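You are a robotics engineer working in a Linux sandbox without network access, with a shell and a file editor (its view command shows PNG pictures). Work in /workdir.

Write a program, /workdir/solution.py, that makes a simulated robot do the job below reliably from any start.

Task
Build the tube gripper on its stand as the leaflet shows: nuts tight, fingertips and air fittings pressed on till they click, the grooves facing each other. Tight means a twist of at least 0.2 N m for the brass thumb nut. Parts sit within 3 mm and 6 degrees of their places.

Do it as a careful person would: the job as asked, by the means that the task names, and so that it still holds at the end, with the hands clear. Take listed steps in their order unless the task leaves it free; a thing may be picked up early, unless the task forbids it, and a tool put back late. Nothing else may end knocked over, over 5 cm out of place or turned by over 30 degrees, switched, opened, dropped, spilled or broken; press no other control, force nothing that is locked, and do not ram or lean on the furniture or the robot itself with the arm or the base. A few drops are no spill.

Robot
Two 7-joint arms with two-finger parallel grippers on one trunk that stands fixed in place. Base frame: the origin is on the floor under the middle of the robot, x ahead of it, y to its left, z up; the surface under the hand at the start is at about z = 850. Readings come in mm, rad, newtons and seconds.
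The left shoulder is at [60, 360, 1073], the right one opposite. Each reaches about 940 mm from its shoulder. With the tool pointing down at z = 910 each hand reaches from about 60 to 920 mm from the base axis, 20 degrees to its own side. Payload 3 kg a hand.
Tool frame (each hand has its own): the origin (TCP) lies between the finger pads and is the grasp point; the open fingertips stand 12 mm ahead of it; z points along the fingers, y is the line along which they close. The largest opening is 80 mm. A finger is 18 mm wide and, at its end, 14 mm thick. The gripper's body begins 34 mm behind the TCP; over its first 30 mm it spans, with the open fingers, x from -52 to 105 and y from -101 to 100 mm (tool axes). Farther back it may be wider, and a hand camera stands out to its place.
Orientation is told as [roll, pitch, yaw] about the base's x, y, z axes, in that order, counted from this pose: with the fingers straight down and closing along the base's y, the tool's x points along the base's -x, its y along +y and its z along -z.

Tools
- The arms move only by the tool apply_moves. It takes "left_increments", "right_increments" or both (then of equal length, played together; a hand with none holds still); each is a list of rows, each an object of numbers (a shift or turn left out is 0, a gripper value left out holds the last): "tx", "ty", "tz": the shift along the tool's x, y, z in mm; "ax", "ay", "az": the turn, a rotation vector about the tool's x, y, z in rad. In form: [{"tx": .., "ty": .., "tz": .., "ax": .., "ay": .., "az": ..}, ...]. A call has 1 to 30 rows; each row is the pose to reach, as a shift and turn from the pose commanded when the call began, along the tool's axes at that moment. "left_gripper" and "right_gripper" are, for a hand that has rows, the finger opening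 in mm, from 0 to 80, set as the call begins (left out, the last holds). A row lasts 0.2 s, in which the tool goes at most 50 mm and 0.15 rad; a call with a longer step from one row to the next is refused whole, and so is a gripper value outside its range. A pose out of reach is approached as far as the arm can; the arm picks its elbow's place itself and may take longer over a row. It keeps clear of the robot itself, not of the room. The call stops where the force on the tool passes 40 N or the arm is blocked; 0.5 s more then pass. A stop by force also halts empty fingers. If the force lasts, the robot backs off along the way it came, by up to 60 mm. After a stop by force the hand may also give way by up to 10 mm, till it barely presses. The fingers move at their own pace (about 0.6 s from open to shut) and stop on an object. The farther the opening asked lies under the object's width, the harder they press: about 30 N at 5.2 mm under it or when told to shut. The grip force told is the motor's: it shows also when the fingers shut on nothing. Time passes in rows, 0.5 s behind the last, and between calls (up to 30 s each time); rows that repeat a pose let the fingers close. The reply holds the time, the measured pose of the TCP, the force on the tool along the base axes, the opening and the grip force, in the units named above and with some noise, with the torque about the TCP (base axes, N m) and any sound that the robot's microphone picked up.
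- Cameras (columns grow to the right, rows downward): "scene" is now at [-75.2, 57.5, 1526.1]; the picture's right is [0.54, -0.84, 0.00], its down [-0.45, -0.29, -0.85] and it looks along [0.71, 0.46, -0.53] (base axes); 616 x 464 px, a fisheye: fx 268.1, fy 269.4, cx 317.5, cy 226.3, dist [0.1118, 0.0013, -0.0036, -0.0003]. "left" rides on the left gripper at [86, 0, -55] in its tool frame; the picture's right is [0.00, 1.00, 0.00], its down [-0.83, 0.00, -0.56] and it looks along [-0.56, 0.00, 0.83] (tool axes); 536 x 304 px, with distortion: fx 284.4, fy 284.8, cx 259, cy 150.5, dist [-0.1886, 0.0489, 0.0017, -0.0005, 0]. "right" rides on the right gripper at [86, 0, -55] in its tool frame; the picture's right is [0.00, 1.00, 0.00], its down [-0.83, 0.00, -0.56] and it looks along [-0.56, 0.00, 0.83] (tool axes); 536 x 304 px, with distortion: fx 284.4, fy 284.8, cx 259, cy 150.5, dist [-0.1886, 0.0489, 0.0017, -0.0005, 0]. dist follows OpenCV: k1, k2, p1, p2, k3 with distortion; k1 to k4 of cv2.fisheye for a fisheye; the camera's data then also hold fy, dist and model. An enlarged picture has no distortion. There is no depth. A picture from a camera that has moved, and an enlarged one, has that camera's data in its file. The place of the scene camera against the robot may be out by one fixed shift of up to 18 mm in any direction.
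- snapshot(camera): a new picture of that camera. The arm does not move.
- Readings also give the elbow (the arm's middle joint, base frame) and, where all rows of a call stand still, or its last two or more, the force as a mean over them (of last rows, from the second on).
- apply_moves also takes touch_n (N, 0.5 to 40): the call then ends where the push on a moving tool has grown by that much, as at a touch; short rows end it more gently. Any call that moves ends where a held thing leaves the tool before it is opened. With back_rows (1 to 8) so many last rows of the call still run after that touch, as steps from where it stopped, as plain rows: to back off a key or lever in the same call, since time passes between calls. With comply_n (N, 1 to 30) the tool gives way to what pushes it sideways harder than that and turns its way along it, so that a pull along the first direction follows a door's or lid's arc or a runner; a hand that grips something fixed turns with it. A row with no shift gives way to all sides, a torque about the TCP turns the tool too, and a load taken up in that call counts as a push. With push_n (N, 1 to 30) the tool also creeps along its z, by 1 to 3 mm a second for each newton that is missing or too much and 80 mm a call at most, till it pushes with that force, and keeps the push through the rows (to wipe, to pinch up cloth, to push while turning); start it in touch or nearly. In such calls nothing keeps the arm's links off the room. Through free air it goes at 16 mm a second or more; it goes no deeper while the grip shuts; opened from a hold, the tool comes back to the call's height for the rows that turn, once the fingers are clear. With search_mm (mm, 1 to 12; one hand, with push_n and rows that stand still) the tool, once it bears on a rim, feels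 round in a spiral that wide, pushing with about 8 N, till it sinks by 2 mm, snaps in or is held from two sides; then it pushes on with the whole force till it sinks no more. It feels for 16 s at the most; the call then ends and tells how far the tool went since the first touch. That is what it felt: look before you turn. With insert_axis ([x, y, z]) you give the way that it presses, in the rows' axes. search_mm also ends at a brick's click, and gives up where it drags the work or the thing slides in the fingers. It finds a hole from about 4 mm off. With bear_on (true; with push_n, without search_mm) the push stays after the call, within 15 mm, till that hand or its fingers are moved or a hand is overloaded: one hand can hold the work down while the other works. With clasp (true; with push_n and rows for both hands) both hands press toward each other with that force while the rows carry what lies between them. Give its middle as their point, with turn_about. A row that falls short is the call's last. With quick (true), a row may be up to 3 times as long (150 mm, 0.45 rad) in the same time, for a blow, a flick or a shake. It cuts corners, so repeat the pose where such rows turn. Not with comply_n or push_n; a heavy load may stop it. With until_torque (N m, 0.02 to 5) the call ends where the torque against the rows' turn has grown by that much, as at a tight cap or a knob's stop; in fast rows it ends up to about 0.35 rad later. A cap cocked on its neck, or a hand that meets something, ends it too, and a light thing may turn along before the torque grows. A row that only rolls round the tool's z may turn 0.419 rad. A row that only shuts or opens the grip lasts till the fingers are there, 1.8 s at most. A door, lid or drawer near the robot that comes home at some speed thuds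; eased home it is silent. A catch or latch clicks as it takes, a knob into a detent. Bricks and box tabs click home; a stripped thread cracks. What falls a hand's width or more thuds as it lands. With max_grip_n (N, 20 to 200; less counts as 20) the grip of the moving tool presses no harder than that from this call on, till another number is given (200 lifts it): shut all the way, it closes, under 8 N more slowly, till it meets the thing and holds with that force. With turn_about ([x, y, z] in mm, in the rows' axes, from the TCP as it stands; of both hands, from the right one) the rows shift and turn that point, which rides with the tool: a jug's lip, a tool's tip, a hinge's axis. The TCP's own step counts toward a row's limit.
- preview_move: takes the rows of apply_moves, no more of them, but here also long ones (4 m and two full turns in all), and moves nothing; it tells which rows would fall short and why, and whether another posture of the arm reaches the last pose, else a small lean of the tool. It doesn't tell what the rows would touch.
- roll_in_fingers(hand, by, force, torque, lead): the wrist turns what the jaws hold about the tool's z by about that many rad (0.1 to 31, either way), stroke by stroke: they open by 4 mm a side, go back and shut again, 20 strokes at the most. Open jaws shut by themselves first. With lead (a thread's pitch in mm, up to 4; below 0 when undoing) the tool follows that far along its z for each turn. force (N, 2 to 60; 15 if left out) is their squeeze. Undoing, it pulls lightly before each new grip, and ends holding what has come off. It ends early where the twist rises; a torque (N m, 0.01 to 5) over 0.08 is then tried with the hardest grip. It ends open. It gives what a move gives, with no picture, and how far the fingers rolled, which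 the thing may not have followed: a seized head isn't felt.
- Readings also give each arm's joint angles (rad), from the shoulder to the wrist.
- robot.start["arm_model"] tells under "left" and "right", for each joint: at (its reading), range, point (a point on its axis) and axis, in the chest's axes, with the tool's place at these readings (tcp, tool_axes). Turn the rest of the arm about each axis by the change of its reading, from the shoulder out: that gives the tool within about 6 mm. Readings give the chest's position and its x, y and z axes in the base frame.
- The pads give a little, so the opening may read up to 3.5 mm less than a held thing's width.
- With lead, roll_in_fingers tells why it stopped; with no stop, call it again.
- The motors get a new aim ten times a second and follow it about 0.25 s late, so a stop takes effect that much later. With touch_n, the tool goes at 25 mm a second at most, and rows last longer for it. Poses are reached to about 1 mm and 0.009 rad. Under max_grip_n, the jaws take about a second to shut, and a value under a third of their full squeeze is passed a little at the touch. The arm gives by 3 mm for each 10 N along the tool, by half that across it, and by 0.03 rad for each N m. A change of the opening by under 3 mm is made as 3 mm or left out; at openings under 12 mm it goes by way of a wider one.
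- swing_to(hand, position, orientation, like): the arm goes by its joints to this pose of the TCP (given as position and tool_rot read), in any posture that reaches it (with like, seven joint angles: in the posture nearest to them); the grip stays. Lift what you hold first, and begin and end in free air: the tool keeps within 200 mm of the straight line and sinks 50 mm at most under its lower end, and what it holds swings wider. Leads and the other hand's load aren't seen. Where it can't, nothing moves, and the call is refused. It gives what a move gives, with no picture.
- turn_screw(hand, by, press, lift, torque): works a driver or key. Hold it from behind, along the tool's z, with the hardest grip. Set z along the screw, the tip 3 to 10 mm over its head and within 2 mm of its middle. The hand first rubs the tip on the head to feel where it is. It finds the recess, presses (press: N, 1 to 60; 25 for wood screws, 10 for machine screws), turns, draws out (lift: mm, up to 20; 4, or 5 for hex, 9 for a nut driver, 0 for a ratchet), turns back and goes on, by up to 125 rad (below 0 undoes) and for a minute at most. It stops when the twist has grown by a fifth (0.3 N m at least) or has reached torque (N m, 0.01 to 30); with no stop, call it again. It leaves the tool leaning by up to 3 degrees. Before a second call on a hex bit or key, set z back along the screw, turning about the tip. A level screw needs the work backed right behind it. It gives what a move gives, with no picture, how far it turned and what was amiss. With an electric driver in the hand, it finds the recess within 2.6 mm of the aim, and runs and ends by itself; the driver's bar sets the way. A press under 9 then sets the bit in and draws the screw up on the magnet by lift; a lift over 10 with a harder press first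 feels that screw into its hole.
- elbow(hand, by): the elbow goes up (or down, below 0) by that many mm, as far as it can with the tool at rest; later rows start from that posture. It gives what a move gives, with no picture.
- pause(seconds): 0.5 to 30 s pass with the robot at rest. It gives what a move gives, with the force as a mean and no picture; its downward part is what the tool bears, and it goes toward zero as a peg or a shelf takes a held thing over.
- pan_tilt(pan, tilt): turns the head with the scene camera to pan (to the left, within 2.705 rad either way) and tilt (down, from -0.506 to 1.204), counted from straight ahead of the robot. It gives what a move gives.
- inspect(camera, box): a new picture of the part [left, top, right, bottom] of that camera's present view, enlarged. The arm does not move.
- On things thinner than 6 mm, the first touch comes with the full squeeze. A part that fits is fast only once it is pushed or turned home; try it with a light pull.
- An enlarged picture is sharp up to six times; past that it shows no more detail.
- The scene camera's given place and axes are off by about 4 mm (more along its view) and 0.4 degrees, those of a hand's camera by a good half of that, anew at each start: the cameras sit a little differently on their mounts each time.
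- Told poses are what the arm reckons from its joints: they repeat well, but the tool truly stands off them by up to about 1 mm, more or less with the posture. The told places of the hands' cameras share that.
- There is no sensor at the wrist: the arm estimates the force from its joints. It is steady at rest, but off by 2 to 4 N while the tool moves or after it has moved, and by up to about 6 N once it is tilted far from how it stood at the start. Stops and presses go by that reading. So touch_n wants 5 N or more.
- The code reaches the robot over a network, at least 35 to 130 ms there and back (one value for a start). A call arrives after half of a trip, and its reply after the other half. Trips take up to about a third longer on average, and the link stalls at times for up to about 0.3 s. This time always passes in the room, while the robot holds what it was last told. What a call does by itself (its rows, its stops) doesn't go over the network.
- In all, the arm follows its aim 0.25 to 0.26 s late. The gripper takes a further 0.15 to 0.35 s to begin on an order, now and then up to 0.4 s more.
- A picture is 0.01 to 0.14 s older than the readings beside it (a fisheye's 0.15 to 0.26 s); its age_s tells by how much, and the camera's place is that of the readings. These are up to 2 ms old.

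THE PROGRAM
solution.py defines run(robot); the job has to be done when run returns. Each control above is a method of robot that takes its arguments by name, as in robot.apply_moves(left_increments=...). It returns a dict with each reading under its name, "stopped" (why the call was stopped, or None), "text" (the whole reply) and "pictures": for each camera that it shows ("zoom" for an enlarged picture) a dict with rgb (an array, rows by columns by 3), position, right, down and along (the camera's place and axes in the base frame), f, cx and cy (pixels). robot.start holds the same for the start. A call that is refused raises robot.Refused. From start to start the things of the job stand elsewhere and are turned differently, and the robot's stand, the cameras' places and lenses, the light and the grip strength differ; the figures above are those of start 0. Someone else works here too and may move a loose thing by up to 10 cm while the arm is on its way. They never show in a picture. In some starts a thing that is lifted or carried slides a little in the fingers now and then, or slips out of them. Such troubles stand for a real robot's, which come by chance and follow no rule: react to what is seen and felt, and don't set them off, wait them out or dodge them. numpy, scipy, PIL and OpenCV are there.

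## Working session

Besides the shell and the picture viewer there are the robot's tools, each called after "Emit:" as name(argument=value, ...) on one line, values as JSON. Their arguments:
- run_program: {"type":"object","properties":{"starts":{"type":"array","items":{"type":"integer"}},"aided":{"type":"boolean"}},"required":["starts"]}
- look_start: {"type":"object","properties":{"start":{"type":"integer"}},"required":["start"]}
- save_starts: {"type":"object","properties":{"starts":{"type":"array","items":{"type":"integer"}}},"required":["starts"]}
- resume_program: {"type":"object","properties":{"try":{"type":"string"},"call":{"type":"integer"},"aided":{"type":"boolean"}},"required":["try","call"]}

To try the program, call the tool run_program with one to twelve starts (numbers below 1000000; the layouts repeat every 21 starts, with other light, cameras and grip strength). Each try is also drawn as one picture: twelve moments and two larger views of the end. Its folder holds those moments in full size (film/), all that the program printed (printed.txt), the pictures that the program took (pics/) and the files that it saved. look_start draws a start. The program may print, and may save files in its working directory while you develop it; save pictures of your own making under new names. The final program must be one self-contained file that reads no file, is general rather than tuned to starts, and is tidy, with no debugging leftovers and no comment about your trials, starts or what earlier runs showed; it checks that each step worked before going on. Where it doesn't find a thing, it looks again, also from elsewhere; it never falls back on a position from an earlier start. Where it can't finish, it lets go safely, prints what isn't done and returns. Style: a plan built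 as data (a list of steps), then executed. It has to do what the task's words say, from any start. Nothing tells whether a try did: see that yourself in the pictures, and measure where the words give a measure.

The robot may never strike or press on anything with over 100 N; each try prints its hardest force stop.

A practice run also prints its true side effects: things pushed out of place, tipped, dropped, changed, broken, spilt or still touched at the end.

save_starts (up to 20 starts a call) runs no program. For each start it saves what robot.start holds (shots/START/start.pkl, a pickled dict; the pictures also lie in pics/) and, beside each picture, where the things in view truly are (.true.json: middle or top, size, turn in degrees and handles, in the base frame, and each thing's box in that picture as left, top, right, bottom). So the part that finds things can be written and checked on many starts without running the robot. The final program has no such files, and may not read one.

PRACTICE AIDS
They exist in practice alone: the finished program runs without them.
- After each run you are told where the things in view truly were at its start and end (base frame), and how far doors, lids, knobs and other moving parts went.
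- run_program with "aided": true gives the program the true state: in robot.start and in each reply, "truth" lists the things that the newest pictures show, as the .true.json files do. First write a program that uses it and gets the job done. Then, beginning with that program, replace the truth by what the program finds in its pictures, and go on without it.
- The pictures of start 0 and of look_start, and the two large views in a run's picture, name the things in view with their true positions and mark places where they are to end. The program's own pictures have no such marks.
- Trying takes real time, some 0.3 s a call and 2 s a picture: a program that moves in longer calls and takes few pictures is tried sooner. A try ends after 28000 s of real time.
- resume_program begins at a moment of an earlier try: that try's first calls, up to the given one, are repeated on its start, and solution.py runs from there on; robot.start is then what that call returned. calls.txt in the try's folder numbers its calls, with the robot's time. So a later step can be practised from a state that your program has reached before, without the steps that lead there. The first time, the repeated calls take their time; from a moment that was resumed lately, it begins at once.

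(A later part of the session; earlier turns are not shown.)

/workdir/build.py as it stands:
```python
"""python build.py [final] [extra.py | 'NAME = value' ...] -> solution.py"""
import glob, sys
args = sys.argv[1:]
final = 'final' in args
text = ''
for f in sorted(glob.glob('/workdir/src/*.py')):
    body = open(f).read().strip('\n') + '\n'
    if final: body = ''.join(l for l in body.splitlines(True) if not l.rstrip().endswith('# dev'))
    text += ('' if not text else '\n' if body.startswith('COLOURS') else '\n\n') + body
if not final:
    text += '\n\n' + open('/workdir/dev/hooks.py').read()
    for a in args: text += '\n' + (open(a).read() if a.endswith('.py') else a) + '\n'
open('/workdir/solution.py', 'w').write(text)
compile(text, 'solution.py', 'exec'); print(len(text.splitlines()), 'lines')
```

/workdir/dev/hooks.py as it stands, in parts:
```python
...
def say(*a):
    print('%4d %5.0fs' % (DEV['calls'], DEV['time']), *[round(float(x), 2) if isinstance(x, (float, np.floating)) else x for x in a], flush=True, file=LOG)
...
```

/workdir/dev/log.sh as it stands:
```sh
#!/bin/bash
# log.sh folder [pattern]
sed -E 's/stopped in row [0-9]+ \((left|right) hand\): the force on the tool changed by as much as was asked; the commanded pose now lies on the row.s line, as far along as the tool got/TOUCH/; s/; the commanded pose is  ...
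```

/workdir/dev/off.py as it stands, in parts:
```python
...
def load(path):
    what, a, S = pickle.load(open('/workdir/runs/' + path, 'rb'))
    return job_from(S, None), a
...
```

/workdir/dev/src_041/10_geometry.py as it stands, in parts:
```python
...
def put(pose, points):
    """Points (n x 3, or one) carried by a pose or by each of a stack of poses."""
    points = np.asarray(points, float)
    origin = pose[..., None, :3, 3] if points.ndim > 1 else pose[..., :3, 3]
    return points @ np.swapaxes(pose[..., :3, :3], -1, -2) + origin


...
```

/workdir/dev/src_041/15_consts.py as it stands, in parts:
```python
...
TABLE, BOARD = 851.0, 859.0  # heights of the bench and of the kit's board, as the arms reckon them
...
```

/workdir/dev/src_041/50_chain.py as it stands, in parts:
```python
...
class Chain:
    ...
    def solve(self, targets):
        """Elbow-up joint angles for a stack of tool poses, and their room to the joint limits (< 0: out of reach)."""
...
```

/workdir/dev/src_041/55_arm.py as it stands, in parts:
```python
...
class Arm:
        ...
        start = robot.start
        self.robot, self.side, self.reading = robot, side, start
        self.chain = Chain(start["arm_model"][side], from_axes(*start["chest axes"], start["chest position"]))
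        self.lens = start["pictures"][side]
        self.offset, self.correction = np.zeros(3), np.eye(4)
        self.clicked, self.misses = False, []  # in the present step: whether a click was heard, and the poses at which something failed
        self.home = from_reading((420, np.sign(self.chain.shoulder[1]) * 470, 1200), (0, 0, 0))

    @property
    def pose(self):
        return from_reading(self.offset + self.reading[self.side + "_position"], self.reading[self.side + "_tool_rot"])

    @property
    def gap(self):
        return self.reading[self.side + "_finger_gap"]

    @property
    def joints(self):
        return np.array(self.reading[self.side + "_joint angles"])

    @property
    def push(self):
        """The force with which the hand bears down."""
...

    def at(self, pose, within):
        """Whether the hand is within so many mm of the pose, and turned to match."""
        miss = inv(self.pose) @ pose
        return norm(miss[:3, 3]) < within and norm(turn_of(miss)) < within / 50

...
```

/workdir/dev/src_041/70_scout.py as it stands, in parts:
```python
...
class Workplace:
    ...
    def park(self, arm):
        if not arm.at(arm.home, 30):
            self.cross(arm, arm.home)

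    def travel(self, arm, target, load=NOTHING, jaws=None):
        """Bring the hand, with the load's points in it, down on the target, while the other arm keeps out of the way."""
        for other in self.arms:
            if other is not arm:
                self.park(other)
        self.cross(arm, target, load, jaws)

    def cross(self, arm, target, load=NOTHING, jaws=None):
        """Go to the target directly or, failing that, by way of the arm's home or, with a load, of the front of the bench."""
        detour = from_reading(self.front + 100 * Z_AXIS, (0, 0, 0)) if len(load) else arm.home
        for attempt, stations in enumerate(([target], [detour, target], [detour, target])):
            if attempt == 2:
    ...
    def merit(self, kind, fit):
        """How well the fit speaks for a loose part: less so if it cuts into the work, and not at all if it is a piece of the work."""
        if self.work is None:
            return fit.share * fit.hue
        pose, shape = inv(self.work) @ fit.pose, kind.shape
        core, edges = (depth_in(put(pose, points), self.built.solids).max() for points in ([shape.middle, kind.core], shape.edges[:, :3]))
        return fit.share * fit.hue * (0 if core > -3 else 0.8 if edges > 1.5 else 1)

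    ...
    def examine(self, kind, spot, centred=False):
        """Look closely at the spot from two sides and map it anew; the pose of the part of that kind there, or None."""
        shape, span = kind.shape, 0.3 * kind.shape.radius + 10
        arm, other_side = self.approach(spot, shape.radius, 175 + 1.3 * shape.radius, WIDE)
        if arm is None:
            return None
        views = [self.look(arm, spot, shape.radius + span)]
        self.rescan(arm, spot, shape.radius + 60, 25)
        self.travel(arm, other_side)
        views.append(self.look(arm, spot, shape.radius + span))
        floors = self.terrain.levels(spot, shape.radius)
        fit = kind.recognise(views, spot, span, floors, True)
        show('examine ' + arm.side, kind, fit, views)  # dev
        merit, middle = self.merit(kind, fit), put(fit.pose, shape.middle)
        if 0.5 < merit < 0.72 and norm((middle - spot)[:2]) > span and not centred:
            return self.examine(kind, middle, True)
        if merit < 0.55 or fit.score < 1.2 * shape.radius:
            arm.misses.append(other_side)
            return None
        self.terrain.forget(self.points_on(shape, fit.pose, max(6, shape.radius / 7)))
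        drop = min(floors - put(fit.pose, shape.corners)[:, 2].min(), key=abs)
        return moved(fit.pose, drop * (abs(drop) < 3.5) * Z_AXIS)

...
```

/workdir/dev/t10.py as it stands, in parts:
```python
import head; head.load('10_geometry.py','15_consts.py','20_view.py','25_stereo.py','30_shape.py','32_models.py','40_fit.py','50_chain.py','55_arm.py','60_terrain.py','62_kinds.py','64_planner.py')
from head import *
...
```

```bash
cd /workdir; ls runs/044_start130 runs/043_start130; cat runs/043_start130/printed.txt; W=170 dev/log.sh 044_start130 | tail -30; python - <<'E'
import json,glob
f=sorted(glob.glob('shots/*/pics/*scene.true.json'))[:1]
print(f)
if f:
    d=json.load(open(f[0]))
    print(str(d)[:2500])
E
```

```text
runs/043_start130:
calls.txt
film
film.png
pics
printed.txt
solution.py

runs/044_start130:
calls.txt
film
film.png
pics
printed.txt
solution.py
Stopped: found no air fitting that a hand could take
Not done: left air fitting, right jaw sensor, left jaw sensor
left_joint angles: [-0.19, -0.578, -0.082, 2.295, -0.045, 1.426, -0.251]
left_elbow: [-42.9, 347.2, 1383.1]
right_position: [394.4, -37.7, 909.8]
right_tool_rot: [-0.003, -0.365, 2.336]
right_wrist_force: [2.6, 1.2, -1.0]
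right_torque: [-0.11, 0.18, -0.02]
right_finger_gap: 0.0
right_grasp_force: 28.0
right_joint angles: [0.248, 0.059, 0.435, 2.473, 0.532, 0.716, -2.075]
right_elbow: [142.1, -302.8, 1383.9]
right joints allow a turn about the tool's z of: [4.014, -1.571]
chest position: [-0.1, 0.1, 1072.9]
chest axes: [[1.0, 0.0, -0.0001], [0.0, 1.0, 0.0], [0.0001, 0.0, 1.0]]
head pan, tilt: [0.148, 0.66]
stopped in row 3 (right hand): the held thing left the tool
ht_wrist_force: [2.5, 1.0, -0.9]
right_mean force: [2.51, 1.14, -0.9]
right_torque: [-0.09, 0.17, -0.03]
right_finger_gap: 0.0
right_grasp_force: 27.7
right_joint angles: [0.248, 0.059, 0.435, 2.473, 0.532, 0.716, -2.077]
right_elbow: [142.1, -302.8, 1383.9]
chest position: [-0.1, 0.1, 1072.9]
chest axes: [[1.0, 0.0, 0.0], [0.0, 1.0, 0.0], [0.0, 0.0, 1.0]]
head pan, tilt: [0.148, 0.66]
heard: thud
0 0.9 [{'name': 'air fitting', 'centre': [499.0, 43.0, 865.0], 'size': [14.0, 14.0, 28.0], 'yaw': 73.0, 'tilt': 91, 'foot_top_z': [857.0, 873.0]}]
0 1.2 [{'name': 'air fitting', 'centre': [499.0, 43.0, 865.0], 'size': [14.0, 14.0, 28.0], 'yaw': 73.0, 'tilt': 91, 'foot_top_z': [857.0, 873.0]}]
-0.8 1.0 [{'name': 'air fitting', 'centre': [499.0, 43.0, 865.0], 'size': [14.0, 14.0, 28.0], 'yaw': 73.0, 'tilt': 91, 'foot_top_z': [857.0, 873.0]}]
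0.8 1.0 [{'name': 'air fitting', 'centre': [499.0, 43.0, 865.0], 'size': [14.0, 14.0, 28.0], 'yaw': 73.0, 'tilt': 91, 'foot_top_z': [857.0, 873.0]}]
['shots/0/pics/000_scene.true.json']
{'time_s': 0.0, 'things': [{'name': 'service stand', 'centre': [782.0, 154.0, 873.0], 'size': [190.0, 115.0, 30.0], 'yaw': -89.0, 'tilt': 0, 'foot_top_z': [858.0, 888.0], 'box': [389, 246, 445, 284]}, {'name': 'gripper body', 'centre': [840.0, 390.0, 891.0], 'size': [144.0, 76.0, 67.0], 'yaw': -22.0, 'tilt': 0, 'foot_top_z': [858.0, 925.0], 'box': [350, 220, 386, 249]}, {'name': 'gripper finger', 'centre': [609.0, 423.0, 877.0], 'size': [56.0, 18.0, 54.0], 'yaw': 99.0, 'tilt': 0, 'foot_top_z': [850.0, 904.0], 'box': [327, 257, 343, 271]}, {'name': 'jaw sensor', 'centre': [739.0, -145.0, 879.0], 'size': [14.0, 14.0, 43.0], 'yaw': -31.0, 'tilt': 0, 'foot_top_z': [858.0, 901.0], 'box': [491, 290, 499, 301]}, {'name': 'gripper finger', 'centre': [660.0, 144.0, 885.0], 'size': [56.0, 18.0, 54.0], 'yaw': 121.0, 'tilt': 0, 'foot_top_z': [858.0, 912.0], 'box': [402, 274, 421, 288]}, {'name': 'jaw sensor', 'centre': [619.0, -85.0, 871.0], 'size': [14.0, 14.0, 43.0], 'yaw': -56.0, 'tilt': 0, 'foot_top_z': [850.0, 893.0], 'box': [469, 310, 477, 321]}, {'name': 'grooved fingertip', 'centre': [786.0, -53.0, 869.0], 'size': [19.0, 20.0, 22.0], 'yaw': -79.0, 'tilt': 0, 'foot_top_z': [858.0, 880.0], 'box': [466, 276, 474, 286]}, {'name': 'brass thumb nut', 'centre': [798.0, -124.0, 866.0], 'size': [26.0, 26.0, 16.0], 'yaw': 55.0, 'tilt': 0, 'foot_top_z': [858.0, 874.0], 'box': [485, 282, 493, 289]}, {'name': 'air fitting', 'centre': [683.0, 88.0, 865.0], 'size': [14.0, 14.0, 28.0], 'yaw': 68.0, 'tilt': 91, 'foot_top_z': [858.0, 872.0]}, {'name': 'grooved fingertip', 'centre': [761.0, 18.0, 869.0], 'size':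 [19.0, 20.0, 22.0], 'yaw': -174.0, 'tilt': 0, 'foot_top_z': [858.0, 880.0], 'box': [447, 274, 454, 284]}, {'name': 'brass thumb nut', 'centre': [879.0, 154.0, 866.0], 'size': [26.0, 26.0, 16.0], 'yaw': 101.0, 'tilt': 0, 'foot_top_z': [858.0, 874.0]}, {'name': 'air fitting', 'centre': [850.0, -146.0, 865.0], 'size': [14.0, 14.0, 28.0], 'yaw': -94.0, 'tilt': 91, 'foot_top_z': [858.0, 872.0]}]}sed: can't read /workdir/runs/044_start130/log.txt: No such file or directory
```

```bash
cd /workdir; ls runs/043_start130/film | head -20; ls runs/044_start130/pics | head; cat dev/off.py | head -40; grep -h " board " runs/04[0-5]_*/log.txt | awk '{print $4,$5}' | tr -d '[' | sort -n | awk '{print $1}' | tr '\n' ' '; grep -h " move .* rest " runs/04[0-5]_*/log.txt | sed 's/.* to \[ *//; s/\].*//' | awk '{print int($1/10)*10}' | sort -n | uniq -c
```

```text
00_0s.png
01_55s.png
02_99s.png
03_198s.png
04_288s.png
05_482s.png
06_665s.png
07_964s.png
08_1133s.png
09_1399s.png
10_1634s.png
11_1924s.png
815_scene.json
815_scene.png
817_scene.json
817_scene.png
819_scene.json
819_scene.png
821_scene.json
821_scene.png
import sys, pickle, numpy as np
OFFLINE = True
exec(compile(open('/workdir/solution.py').read(), 'solution.py', 'exec'))
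def load(path):
    what, a, S = pickle.load(open('/workdir/runs/' + path, 'rb'))
    return job_from(S, None), a
KINDS = {k.name: k for k in (BODY, FINGER_KIND, NUT, TIP, FITTING, SENSOR)}
def loadfit(path):
    what, name, pose, prior, small, _ = pickle.load(open('/workdir/runs/' + path, 'rb'))
    return KINDS[name], pose, prior, [view_from(t) for t in small]
def pr(kind, f, tag=''):
    print(tag, 'share %.2f score %.0f col %.2f' % (f.share, f.score, f.colour), put(f.pose, kind.shape.middle).round(1), f.pose[2, :3], 'low %.1f' % put(f.pose, kind.shape.corners)[:, 2].min(), 'yaw %.1f' % np.degrees(heading(f.pose[:3, 0])))
def why(job, step, pose):
    kind = step.kind; G, W, D = kind.grasps; place = job.work @ step.place
    for name, poses, lean, skew in (('take', kind.alike(pose), STEEPEST, .5), ('seat', moved(kind.alike(place), kind.proud * Z_AXIS), kind.lean, .05)):
        c = hand_costs(job.arms, job.terrain, kind, poses, lean, skew)
        for arm, ca in zip(job.arms, c):
            i, j = np.nonzero(np.isfinite(ca)); T = poses[i] @ G[j]
            ang = sorted({(int(round(np.degrees(heading(-t[:3, 0])) / 15) * 15), int(round(np.degrees(np.arccos(min(1, -t[2, 2])) * np.sign(t[2, 0] + 1e-6)) / 5) * 5)) for t in T})
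            by = {}
            for h, s in ang: by.setdefault(h, []).append(s)
            print(name, arm.side, len(i), 'min %.1f' % ca.min(), {h: (s[0], s[-1]) for h, s in by.items()} if len(by) < 12 else 'many')
def plan(job, step, pose, early=False):
    spots = job.terrain.free_spots(put(job.board, (-205, 0, 0)) * (1, 0, 1), step.kind.shape.radius)
    m = choose_move(job.arms, job.terrain, step.kind, pose, job.work @ step.place, islice(spots, 3), early)
    print('none') if m is None else show_move(step.kind, m)
    return m
def detail(job, step, pose, n=14, lean=1.3):
    kind = step.kind; G, W, D = kind.grasps; S = kind.alike(pose); t = job.terrain
    T = (S[:, None] @ G).reshape(-1, 4, 4); Wd = np.tile(W, len(S))
    ok = (-T[:, 2, 2] > np.cos(lean)) & (np.abs(T[:, 2, 1]) < .5); T, Wd = T[ok], Wd[ok]
    f = np.concatenate([t.above(put(T[i:i+200], FINGERS + Wd[i:i+200, None, None] * SPREAD), TIGHT) - TIGHT / 2 for i in range(0, len(T), 200)])
    h = np.concatenate([t.above(put(T[i:i+200], HAND), TIGHT + 7) - (TIGHT + 7) / 2 for i in range(0, len(T), 200)])
    for arm in job.arms:
        keep = np.argsort(-np.minimum(f, h))[:600]
        ang, room = arm.chain.solve(T[keep]); wr = t.above(arm.chain.wrist(ang), 45)
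        print(arm.side); c = 0; seen = set()
        for k, a, r, w in zip(keep, ang, room, wr):
            key = (int(round(np.degrees(heading(-T[k][:3, 0])))), int(round(np.degrees(np.arccos(min(1, -T[k][2, 2])) * np.sign(T[k][2, 0] + 1e-6)))))
            if r < 0 or key in seen: continue
592.24 596.24 596.99 598.37 603.06 603.81 604.81 606.59 606.71 609.01 610.14 625.43 631.06 634.33 636.28 637.36 641.87 642.7 642.84 644.07 644.95 651.4 652.37 656.4 660.49 663.7 666.51 668.05 672.82 676.73 678.43 682.78 683.06 710.39 719.24 741.72 752.62 754.35 765.9 773.28       1 350
      1 360
      4 370
     12 380
     15 390
     18 400
     12 410
     11 420
     18 430
     24 440
     14 450
     10 460
      7 470
      2 490
      6 500
      2 510
      3 520
      5 530
      1 540
      1 550
     14 560
      1 570
      1 610
```

View /workdir/runs/043_start130/film.png

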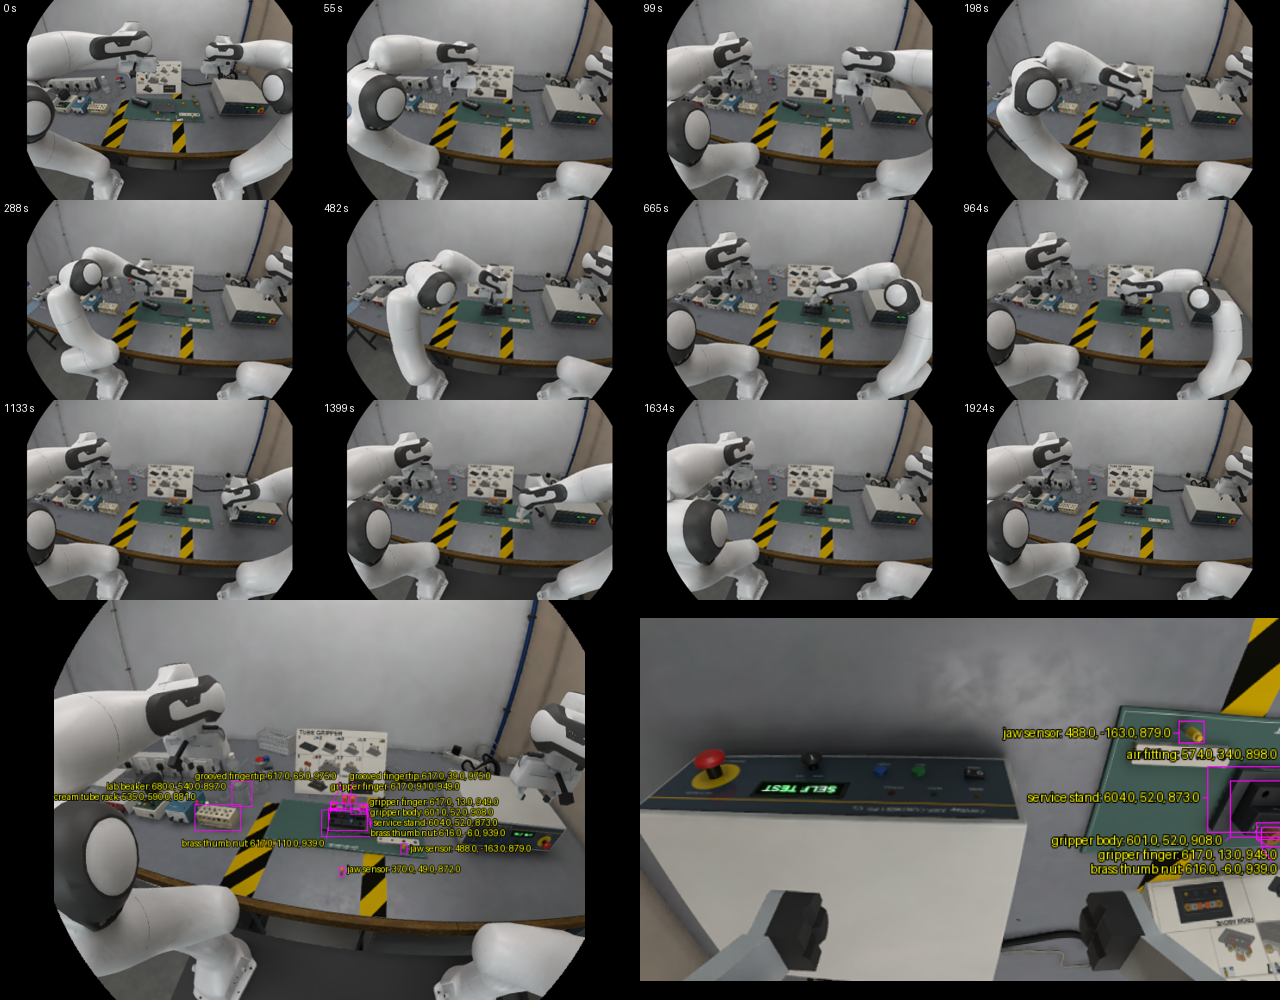

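```bash
cd /workdir; cp -r src dev/src_043; cat dev/e.sh; dev/e.sh <<'EOF'
sub('55_arm.py', '''    def at(self, pose, within):
''', '''    @property
    def wound_up(self):
        """Whether the upper arm has turned far from its easiest posture, which makes the told poses less true."""
        return abs(self.joints[2] - self.chain.solve(self.pose[None])[0][0, 2]) > 1.6

    def at(self, pose, within):
''')
sub('70_scout.py', '''                self.park(other)
        self.cross(arm, target, load, jaws)
''', '''                self.park(other)
        self.cross(arm, target, load, jaws)
        if arm.wound_up and not len(load):
            say('HOP wound up', arm.joints)  # dev
            self.park(arm)
            self.cross(arm, target, load, jaws)
''')
sub('70_scout.py', '''        merit, middle = self.merit(kind, fit), put(fit.pose, shape.middle)
''', '''        merit, middle, lowest = self.merit(kind, fit), put(fit.pose, shape.middle), put(fit.pose, shape.corners)[:, 2].min()
''')
sub('70_scout.py', '''        if merit < 0.55 or fit.score < 1.2 * shape.radius:
''', '''        if merit < 0.55 or fit.score < 1.2 * shape.radius or lowest < TABLE - 9:
''')
sub('70_scout.py', '''        drop = min(floors - put(fit.pose, shape.corners)[:, 2].min(), key=abs)
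''', '''        drop = min(floors - lowest, key=abs)
''')
EOF
diff -r dev/src_043 src; python build.py; python - <<'E'
exec(open('dev/off.py').read())
import glob
for run in ('045_start148','042_start120','045_start140'):
    for f in sorted(glob.glob(f'runs/{run}/state/*.pkl')):
        job,a=load(f[5:])
        print(run,f.split('/')[-1],[ (a.wound_up, round(a.joints[2],2)) for a in job.arms]) if any(a.wound_up for a in job.arms) else None
E
```

```text
#!/bin/bash
# runs an edit script from stdin with sub/span at hand
cd /workdir/dev && { echo 'from ed import *'; cat; } | python -
diff -r dev/src_043/55_arm.py src/55_arm.py
33a34,38
>     @property
>     def wound_up(self):
>         """Whether the upper arm has turned far from its easiest posture, which makes the told poses less true."""
>         return abs(self.joints[2] - self.chain.solve(self.pose[None])[0][0, 2]) > 1.6
> 
diff -r dev/src_043/70_scout.py src/70_scout.py
60a61,64
>         if arm.wound_up and not len(load):
>             say('HOP wound up', arm.joints)  # dev
>             self.park(arm)
>             self.cross(arm, target, load, jaws)
255c259
<         merit, middle = self.merit(kind, fit), put(fit.pose, shape.middle)
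---
>         merit, middle, lowest = self.merit(kind, fit), put(fit.pose, shape.middle), put(fit.pose, shape.corners)[:, 2].min()
258c262
<         if merit < 0.55 or fit.score < 1.2 * shape.radius:
---
>         if merit < 0.55 or fit.score < 1.2 * shape.radius or lowest < TABLE - 9:
262c266
<         drop = min(floors - put(fit.pose, shape.corners)[:, 2].min(), key=abs)
---
>         drop = min(floors - lowest, key=abs)
1999 lines
045_start148 0274_step.pkl [(np.True_, np.float64(2.17)), (np.False_, np.float64(-0.07))]
042_start120 0955_over.pkl [(np.False_, np.float64(0.18)), (np.True_, np.float64(2.11))]
042_start120 0975_step.pkl [(np.False_, np.float64(0.18)), (np.True_, np.float64(2.44))]
```

Emit:
run_program(starts=[148,120])

```text
start 148: the program ran to its end; ended at 2003 s after 1230 calls; force stops 0; side effects: none; picture: runs/046_start148/film.png
truly, at the start (base frame, mm): service stand middle [664.0, 109.0, 873.0], turned -91.0 degrees; gripper body middle [738.0, 354.0, 891.0], turned -148.0 degrees; gripper finger middle [588.0, 243.0, 885.0], turned 40.0 degrees; jaw sensor middle [551.0, -133.0, 879.0], turned -109.0 degrees; gripper finger middle [493.0, 350.0, 859.0], turned 111.0 degrees; jaw sensor middle [538.0, 69.0, 879.0], turned -136.0 degrees; grooved fingertip middle [757.0, 89.0, 869.0], turned 102.0 degrees; brass thumb nut middle [640.0, -73.0, 866.0], turned -81.0 degrees; air fitting middle [595.0, -250.0, 857.0], turned 160.0 degrees; grooved fingertip middle [774.0, -1.0, 869.0], turned 106.0 degrees; brass thumb nut middle [836.0, -67.0, 858.0], turned 110.0 degrees; air fitting middle [566.0, -186.0, 865.0], turned 48.0 degrees; blank tube middle [571.0, 576.0, 905.0], turned -90.0 degrees; gripper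 kit board middle [656.0, 109.0, 860.0], turned -91.0 degrees; sample tube middle [571.0, 628.0, 905.0], turned -90.0 degrees; glass test tube middle [597.0, 627.0, 905.0], turned -90.0 degrees
truly, at the end (base frame, mm): service stand middle [664.0, 109.0, 873.0], turned -91.0 degrees; gripper body middle [660.0, 109.0, 908.0], turned -91.0 degrees; gripper finger middle [676.0, 148.0, 949.0], turned 90.0 degrees; jaw sensor middle [635.0, 163.0, 900.0], turned -65.0 degrees; gripper finger middle [676.0, 70.0, 949.0], turned -91.0 degrees; jaw sensor middle [633.0, 55.0, 900.0], turned -127.0 degrees; grooved fingertip middle [676.0, 122.0, 975.0], turned 90.0 degrees; brass thumb nut middle [677.0, 167.0, 939.0], turned -104.0 degrees; air fitting middle [634.0, 127.0, 898.0], turned 149.0 degrees; grooved fingertip middle [676.0, 95.0, 975.0], turned -90.0 degrees; brass thumb nut middle [675.0, 51.0, 939.0], turned 178.0 degrees; air fitting middle [634.0, 91.0, 898.0], turned 157.0 degrees; blank tube middle [571.0, 576.0, 905.0], turned -90.0 degrees; sample tube middle [571.0, 628.0, 905.0], turned -90.0 degrees; glass test tube middle [597.0, 627.0, 905.0], turned -90.0 degrees; cream tube rack middle [585.0, 640.0, 881.0], turned -90.0 degrees
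The gripper is built.

start 120: the program ran to its end; ended at 1591 s after 990 calls; force stops 0; side effects: none; picture: runs/046_start120/film.png
truly, at the start (base frame, mm): service stand middle [618.0, 160.0, 873.0], turned -90.0 degrees; gripper body middle [684.0, 463.0, 891.0], turned 51.0 degrees; gripper finger middle [424.0, 378.0, 859.0], turned 144.0 degrees; jaw sensor middle [537.0, -130.0, 879.0], turned -8.0 degrees; gripper finger middle [453.0, 246.0, 877.0], turned -147.0 degrees; jaw sensor middle [464.0, 32.0, 871.0], turned -7.0 degrees; grooved fingertip middle [720.0, 34.0, 869.0], turned -47.0 degrees; brass thumb nut middle [756.0, 202.0, 858.0], turned -4.0 degrees; air fitting middle [523.0, 54.0, 865.0], turned -7.0 degrees; grooved fingertip middle [761.0, -74.0, 861.0], turned -150.0 degrees; brass thumb nut middle [661.0, -39.0, 866.0], turned -149.0 degrees; air fitting middle [526.0, 150.0, 865.0], turned -61.0 degrees; gripper kit board middle [610.0, 160.0, 860.0], turned -90.0 degrees; gripper leaflet middle [900.0, 249.0, 983.0], turned -95.0 degrees
truly, at the end (base frame, mm): service stand middle [618.0, 160.0, 873.0], turned -90.0 degrees; gripper body middle [614.0, 160.0, 908.0], turned -90.0 degrees; gripper finger middle [630.0, 199.0, 949.0], turned 91.0 degrees; jaw sensor middle [587.0, 106.0, 900.0], turned 45.0 degrees; gripper finger middle [630.0, 120.0, 949.0], turned -91.0 degrees; jaw sensor middle [588.0, 214.0, 900.0], turned -47.0 degrees; grooved fingertip middle [630.0, 146.0, 975.0], turned -91.0 degrees; brass thumb nut middle [630.0, 218.0, 939.0], turned -76.0 degrees; air fitting middle [588.0, 178.0, 898.0], turned 144.0 degrees; grooved fingertip middle [631.0, 174.0, 975.0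], turned 89.0 degrees; brass thumb nut middle [630.0, 102.0, 939.0], turned 171.0 degrees; air fitting middle [588.0, 142.0, 898.0], turned -156.0 degrees; sample tube middle [521.0, 678.0, 905.0], turned -90.0 degrees; cream tube rack middle [535.0, 690.0, 881.0], turned -90.0 degrees; lab beaker middle [680.0, 640.0, 897.0], turned -70.0 degrees
The gripper is built.
```

```bash
cd /workdir; grep -H "HOP\|PUT BACK\|ASTRAY\|BLOCKED\|NO MOVE" runs/046_*/log.txt | cut -c1-200; for r in runs/046_*; do echo $r $(grep -c "SOUND.*snap" $r/log.txt) $(grep "proof" $r/log.txt | grep -vc None); done
```

```text
runs/046_start148/log.txt: 413   722s HOP wound up [-1.39  0.19  2.07  2.45 -0.2   0.89  0.31]
runs/046_start120 4 2
runs/046_start148 4 2
```

```bash
cd /workdir; python build.py final; cp solution.py dev/final_047.py; md5sum solution.py; diff dev/final_043.py solution.py; grep -nE "say\(|# dev|checkpoint|show\(|keep\(|open\(|pickle|truth" solution.py; python -m pyflakes solution.py 2>/dev/null; python -c "
import ast;ast.parse(open('solution.py').read());exec(open('solution.py').read());print('ok')"
```

```text
1883 lines
c32aee0949299ec10d969d433574dd8b  solution.py
680a681,685
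>     @property
>     def wound_up(self):
>         """Whether the upper arm has turned far from its easiest posture, which makes the told poses less true."""
>         return abs(self.joints[2] - self.chain.solve(self.pose[None])[0][0, 2]) > 1.6
> 
1245a1251,1253
>         if arm.wound_up and not len(load):
>             self.park(arm)
>             self.cross(arm, target, load, jaws)
1431c1439
<         merit, middle = self.merit(kind, fit), put(fit.pose, shape.middle)
---
>         merit, middle, lowest = self.merit(kind, fit), put(fit.pose, shape.middle), put(fit.pose, shape.corners)[:, 2].min()
1434c1442
<         if merit < 0.55 or fit.score < 1.2 * shape.radius:
---
>         if merit < 0.55 or fit.score < 1.2 * shape.radius or lowest < TABLE - 9:
1438c1446
<         drop = min(floors - put(fit.pose, shape.corners)[:, 2].min(), key=abs)
---
>         drop = min(floors - lowest, key=abs)
ok
```

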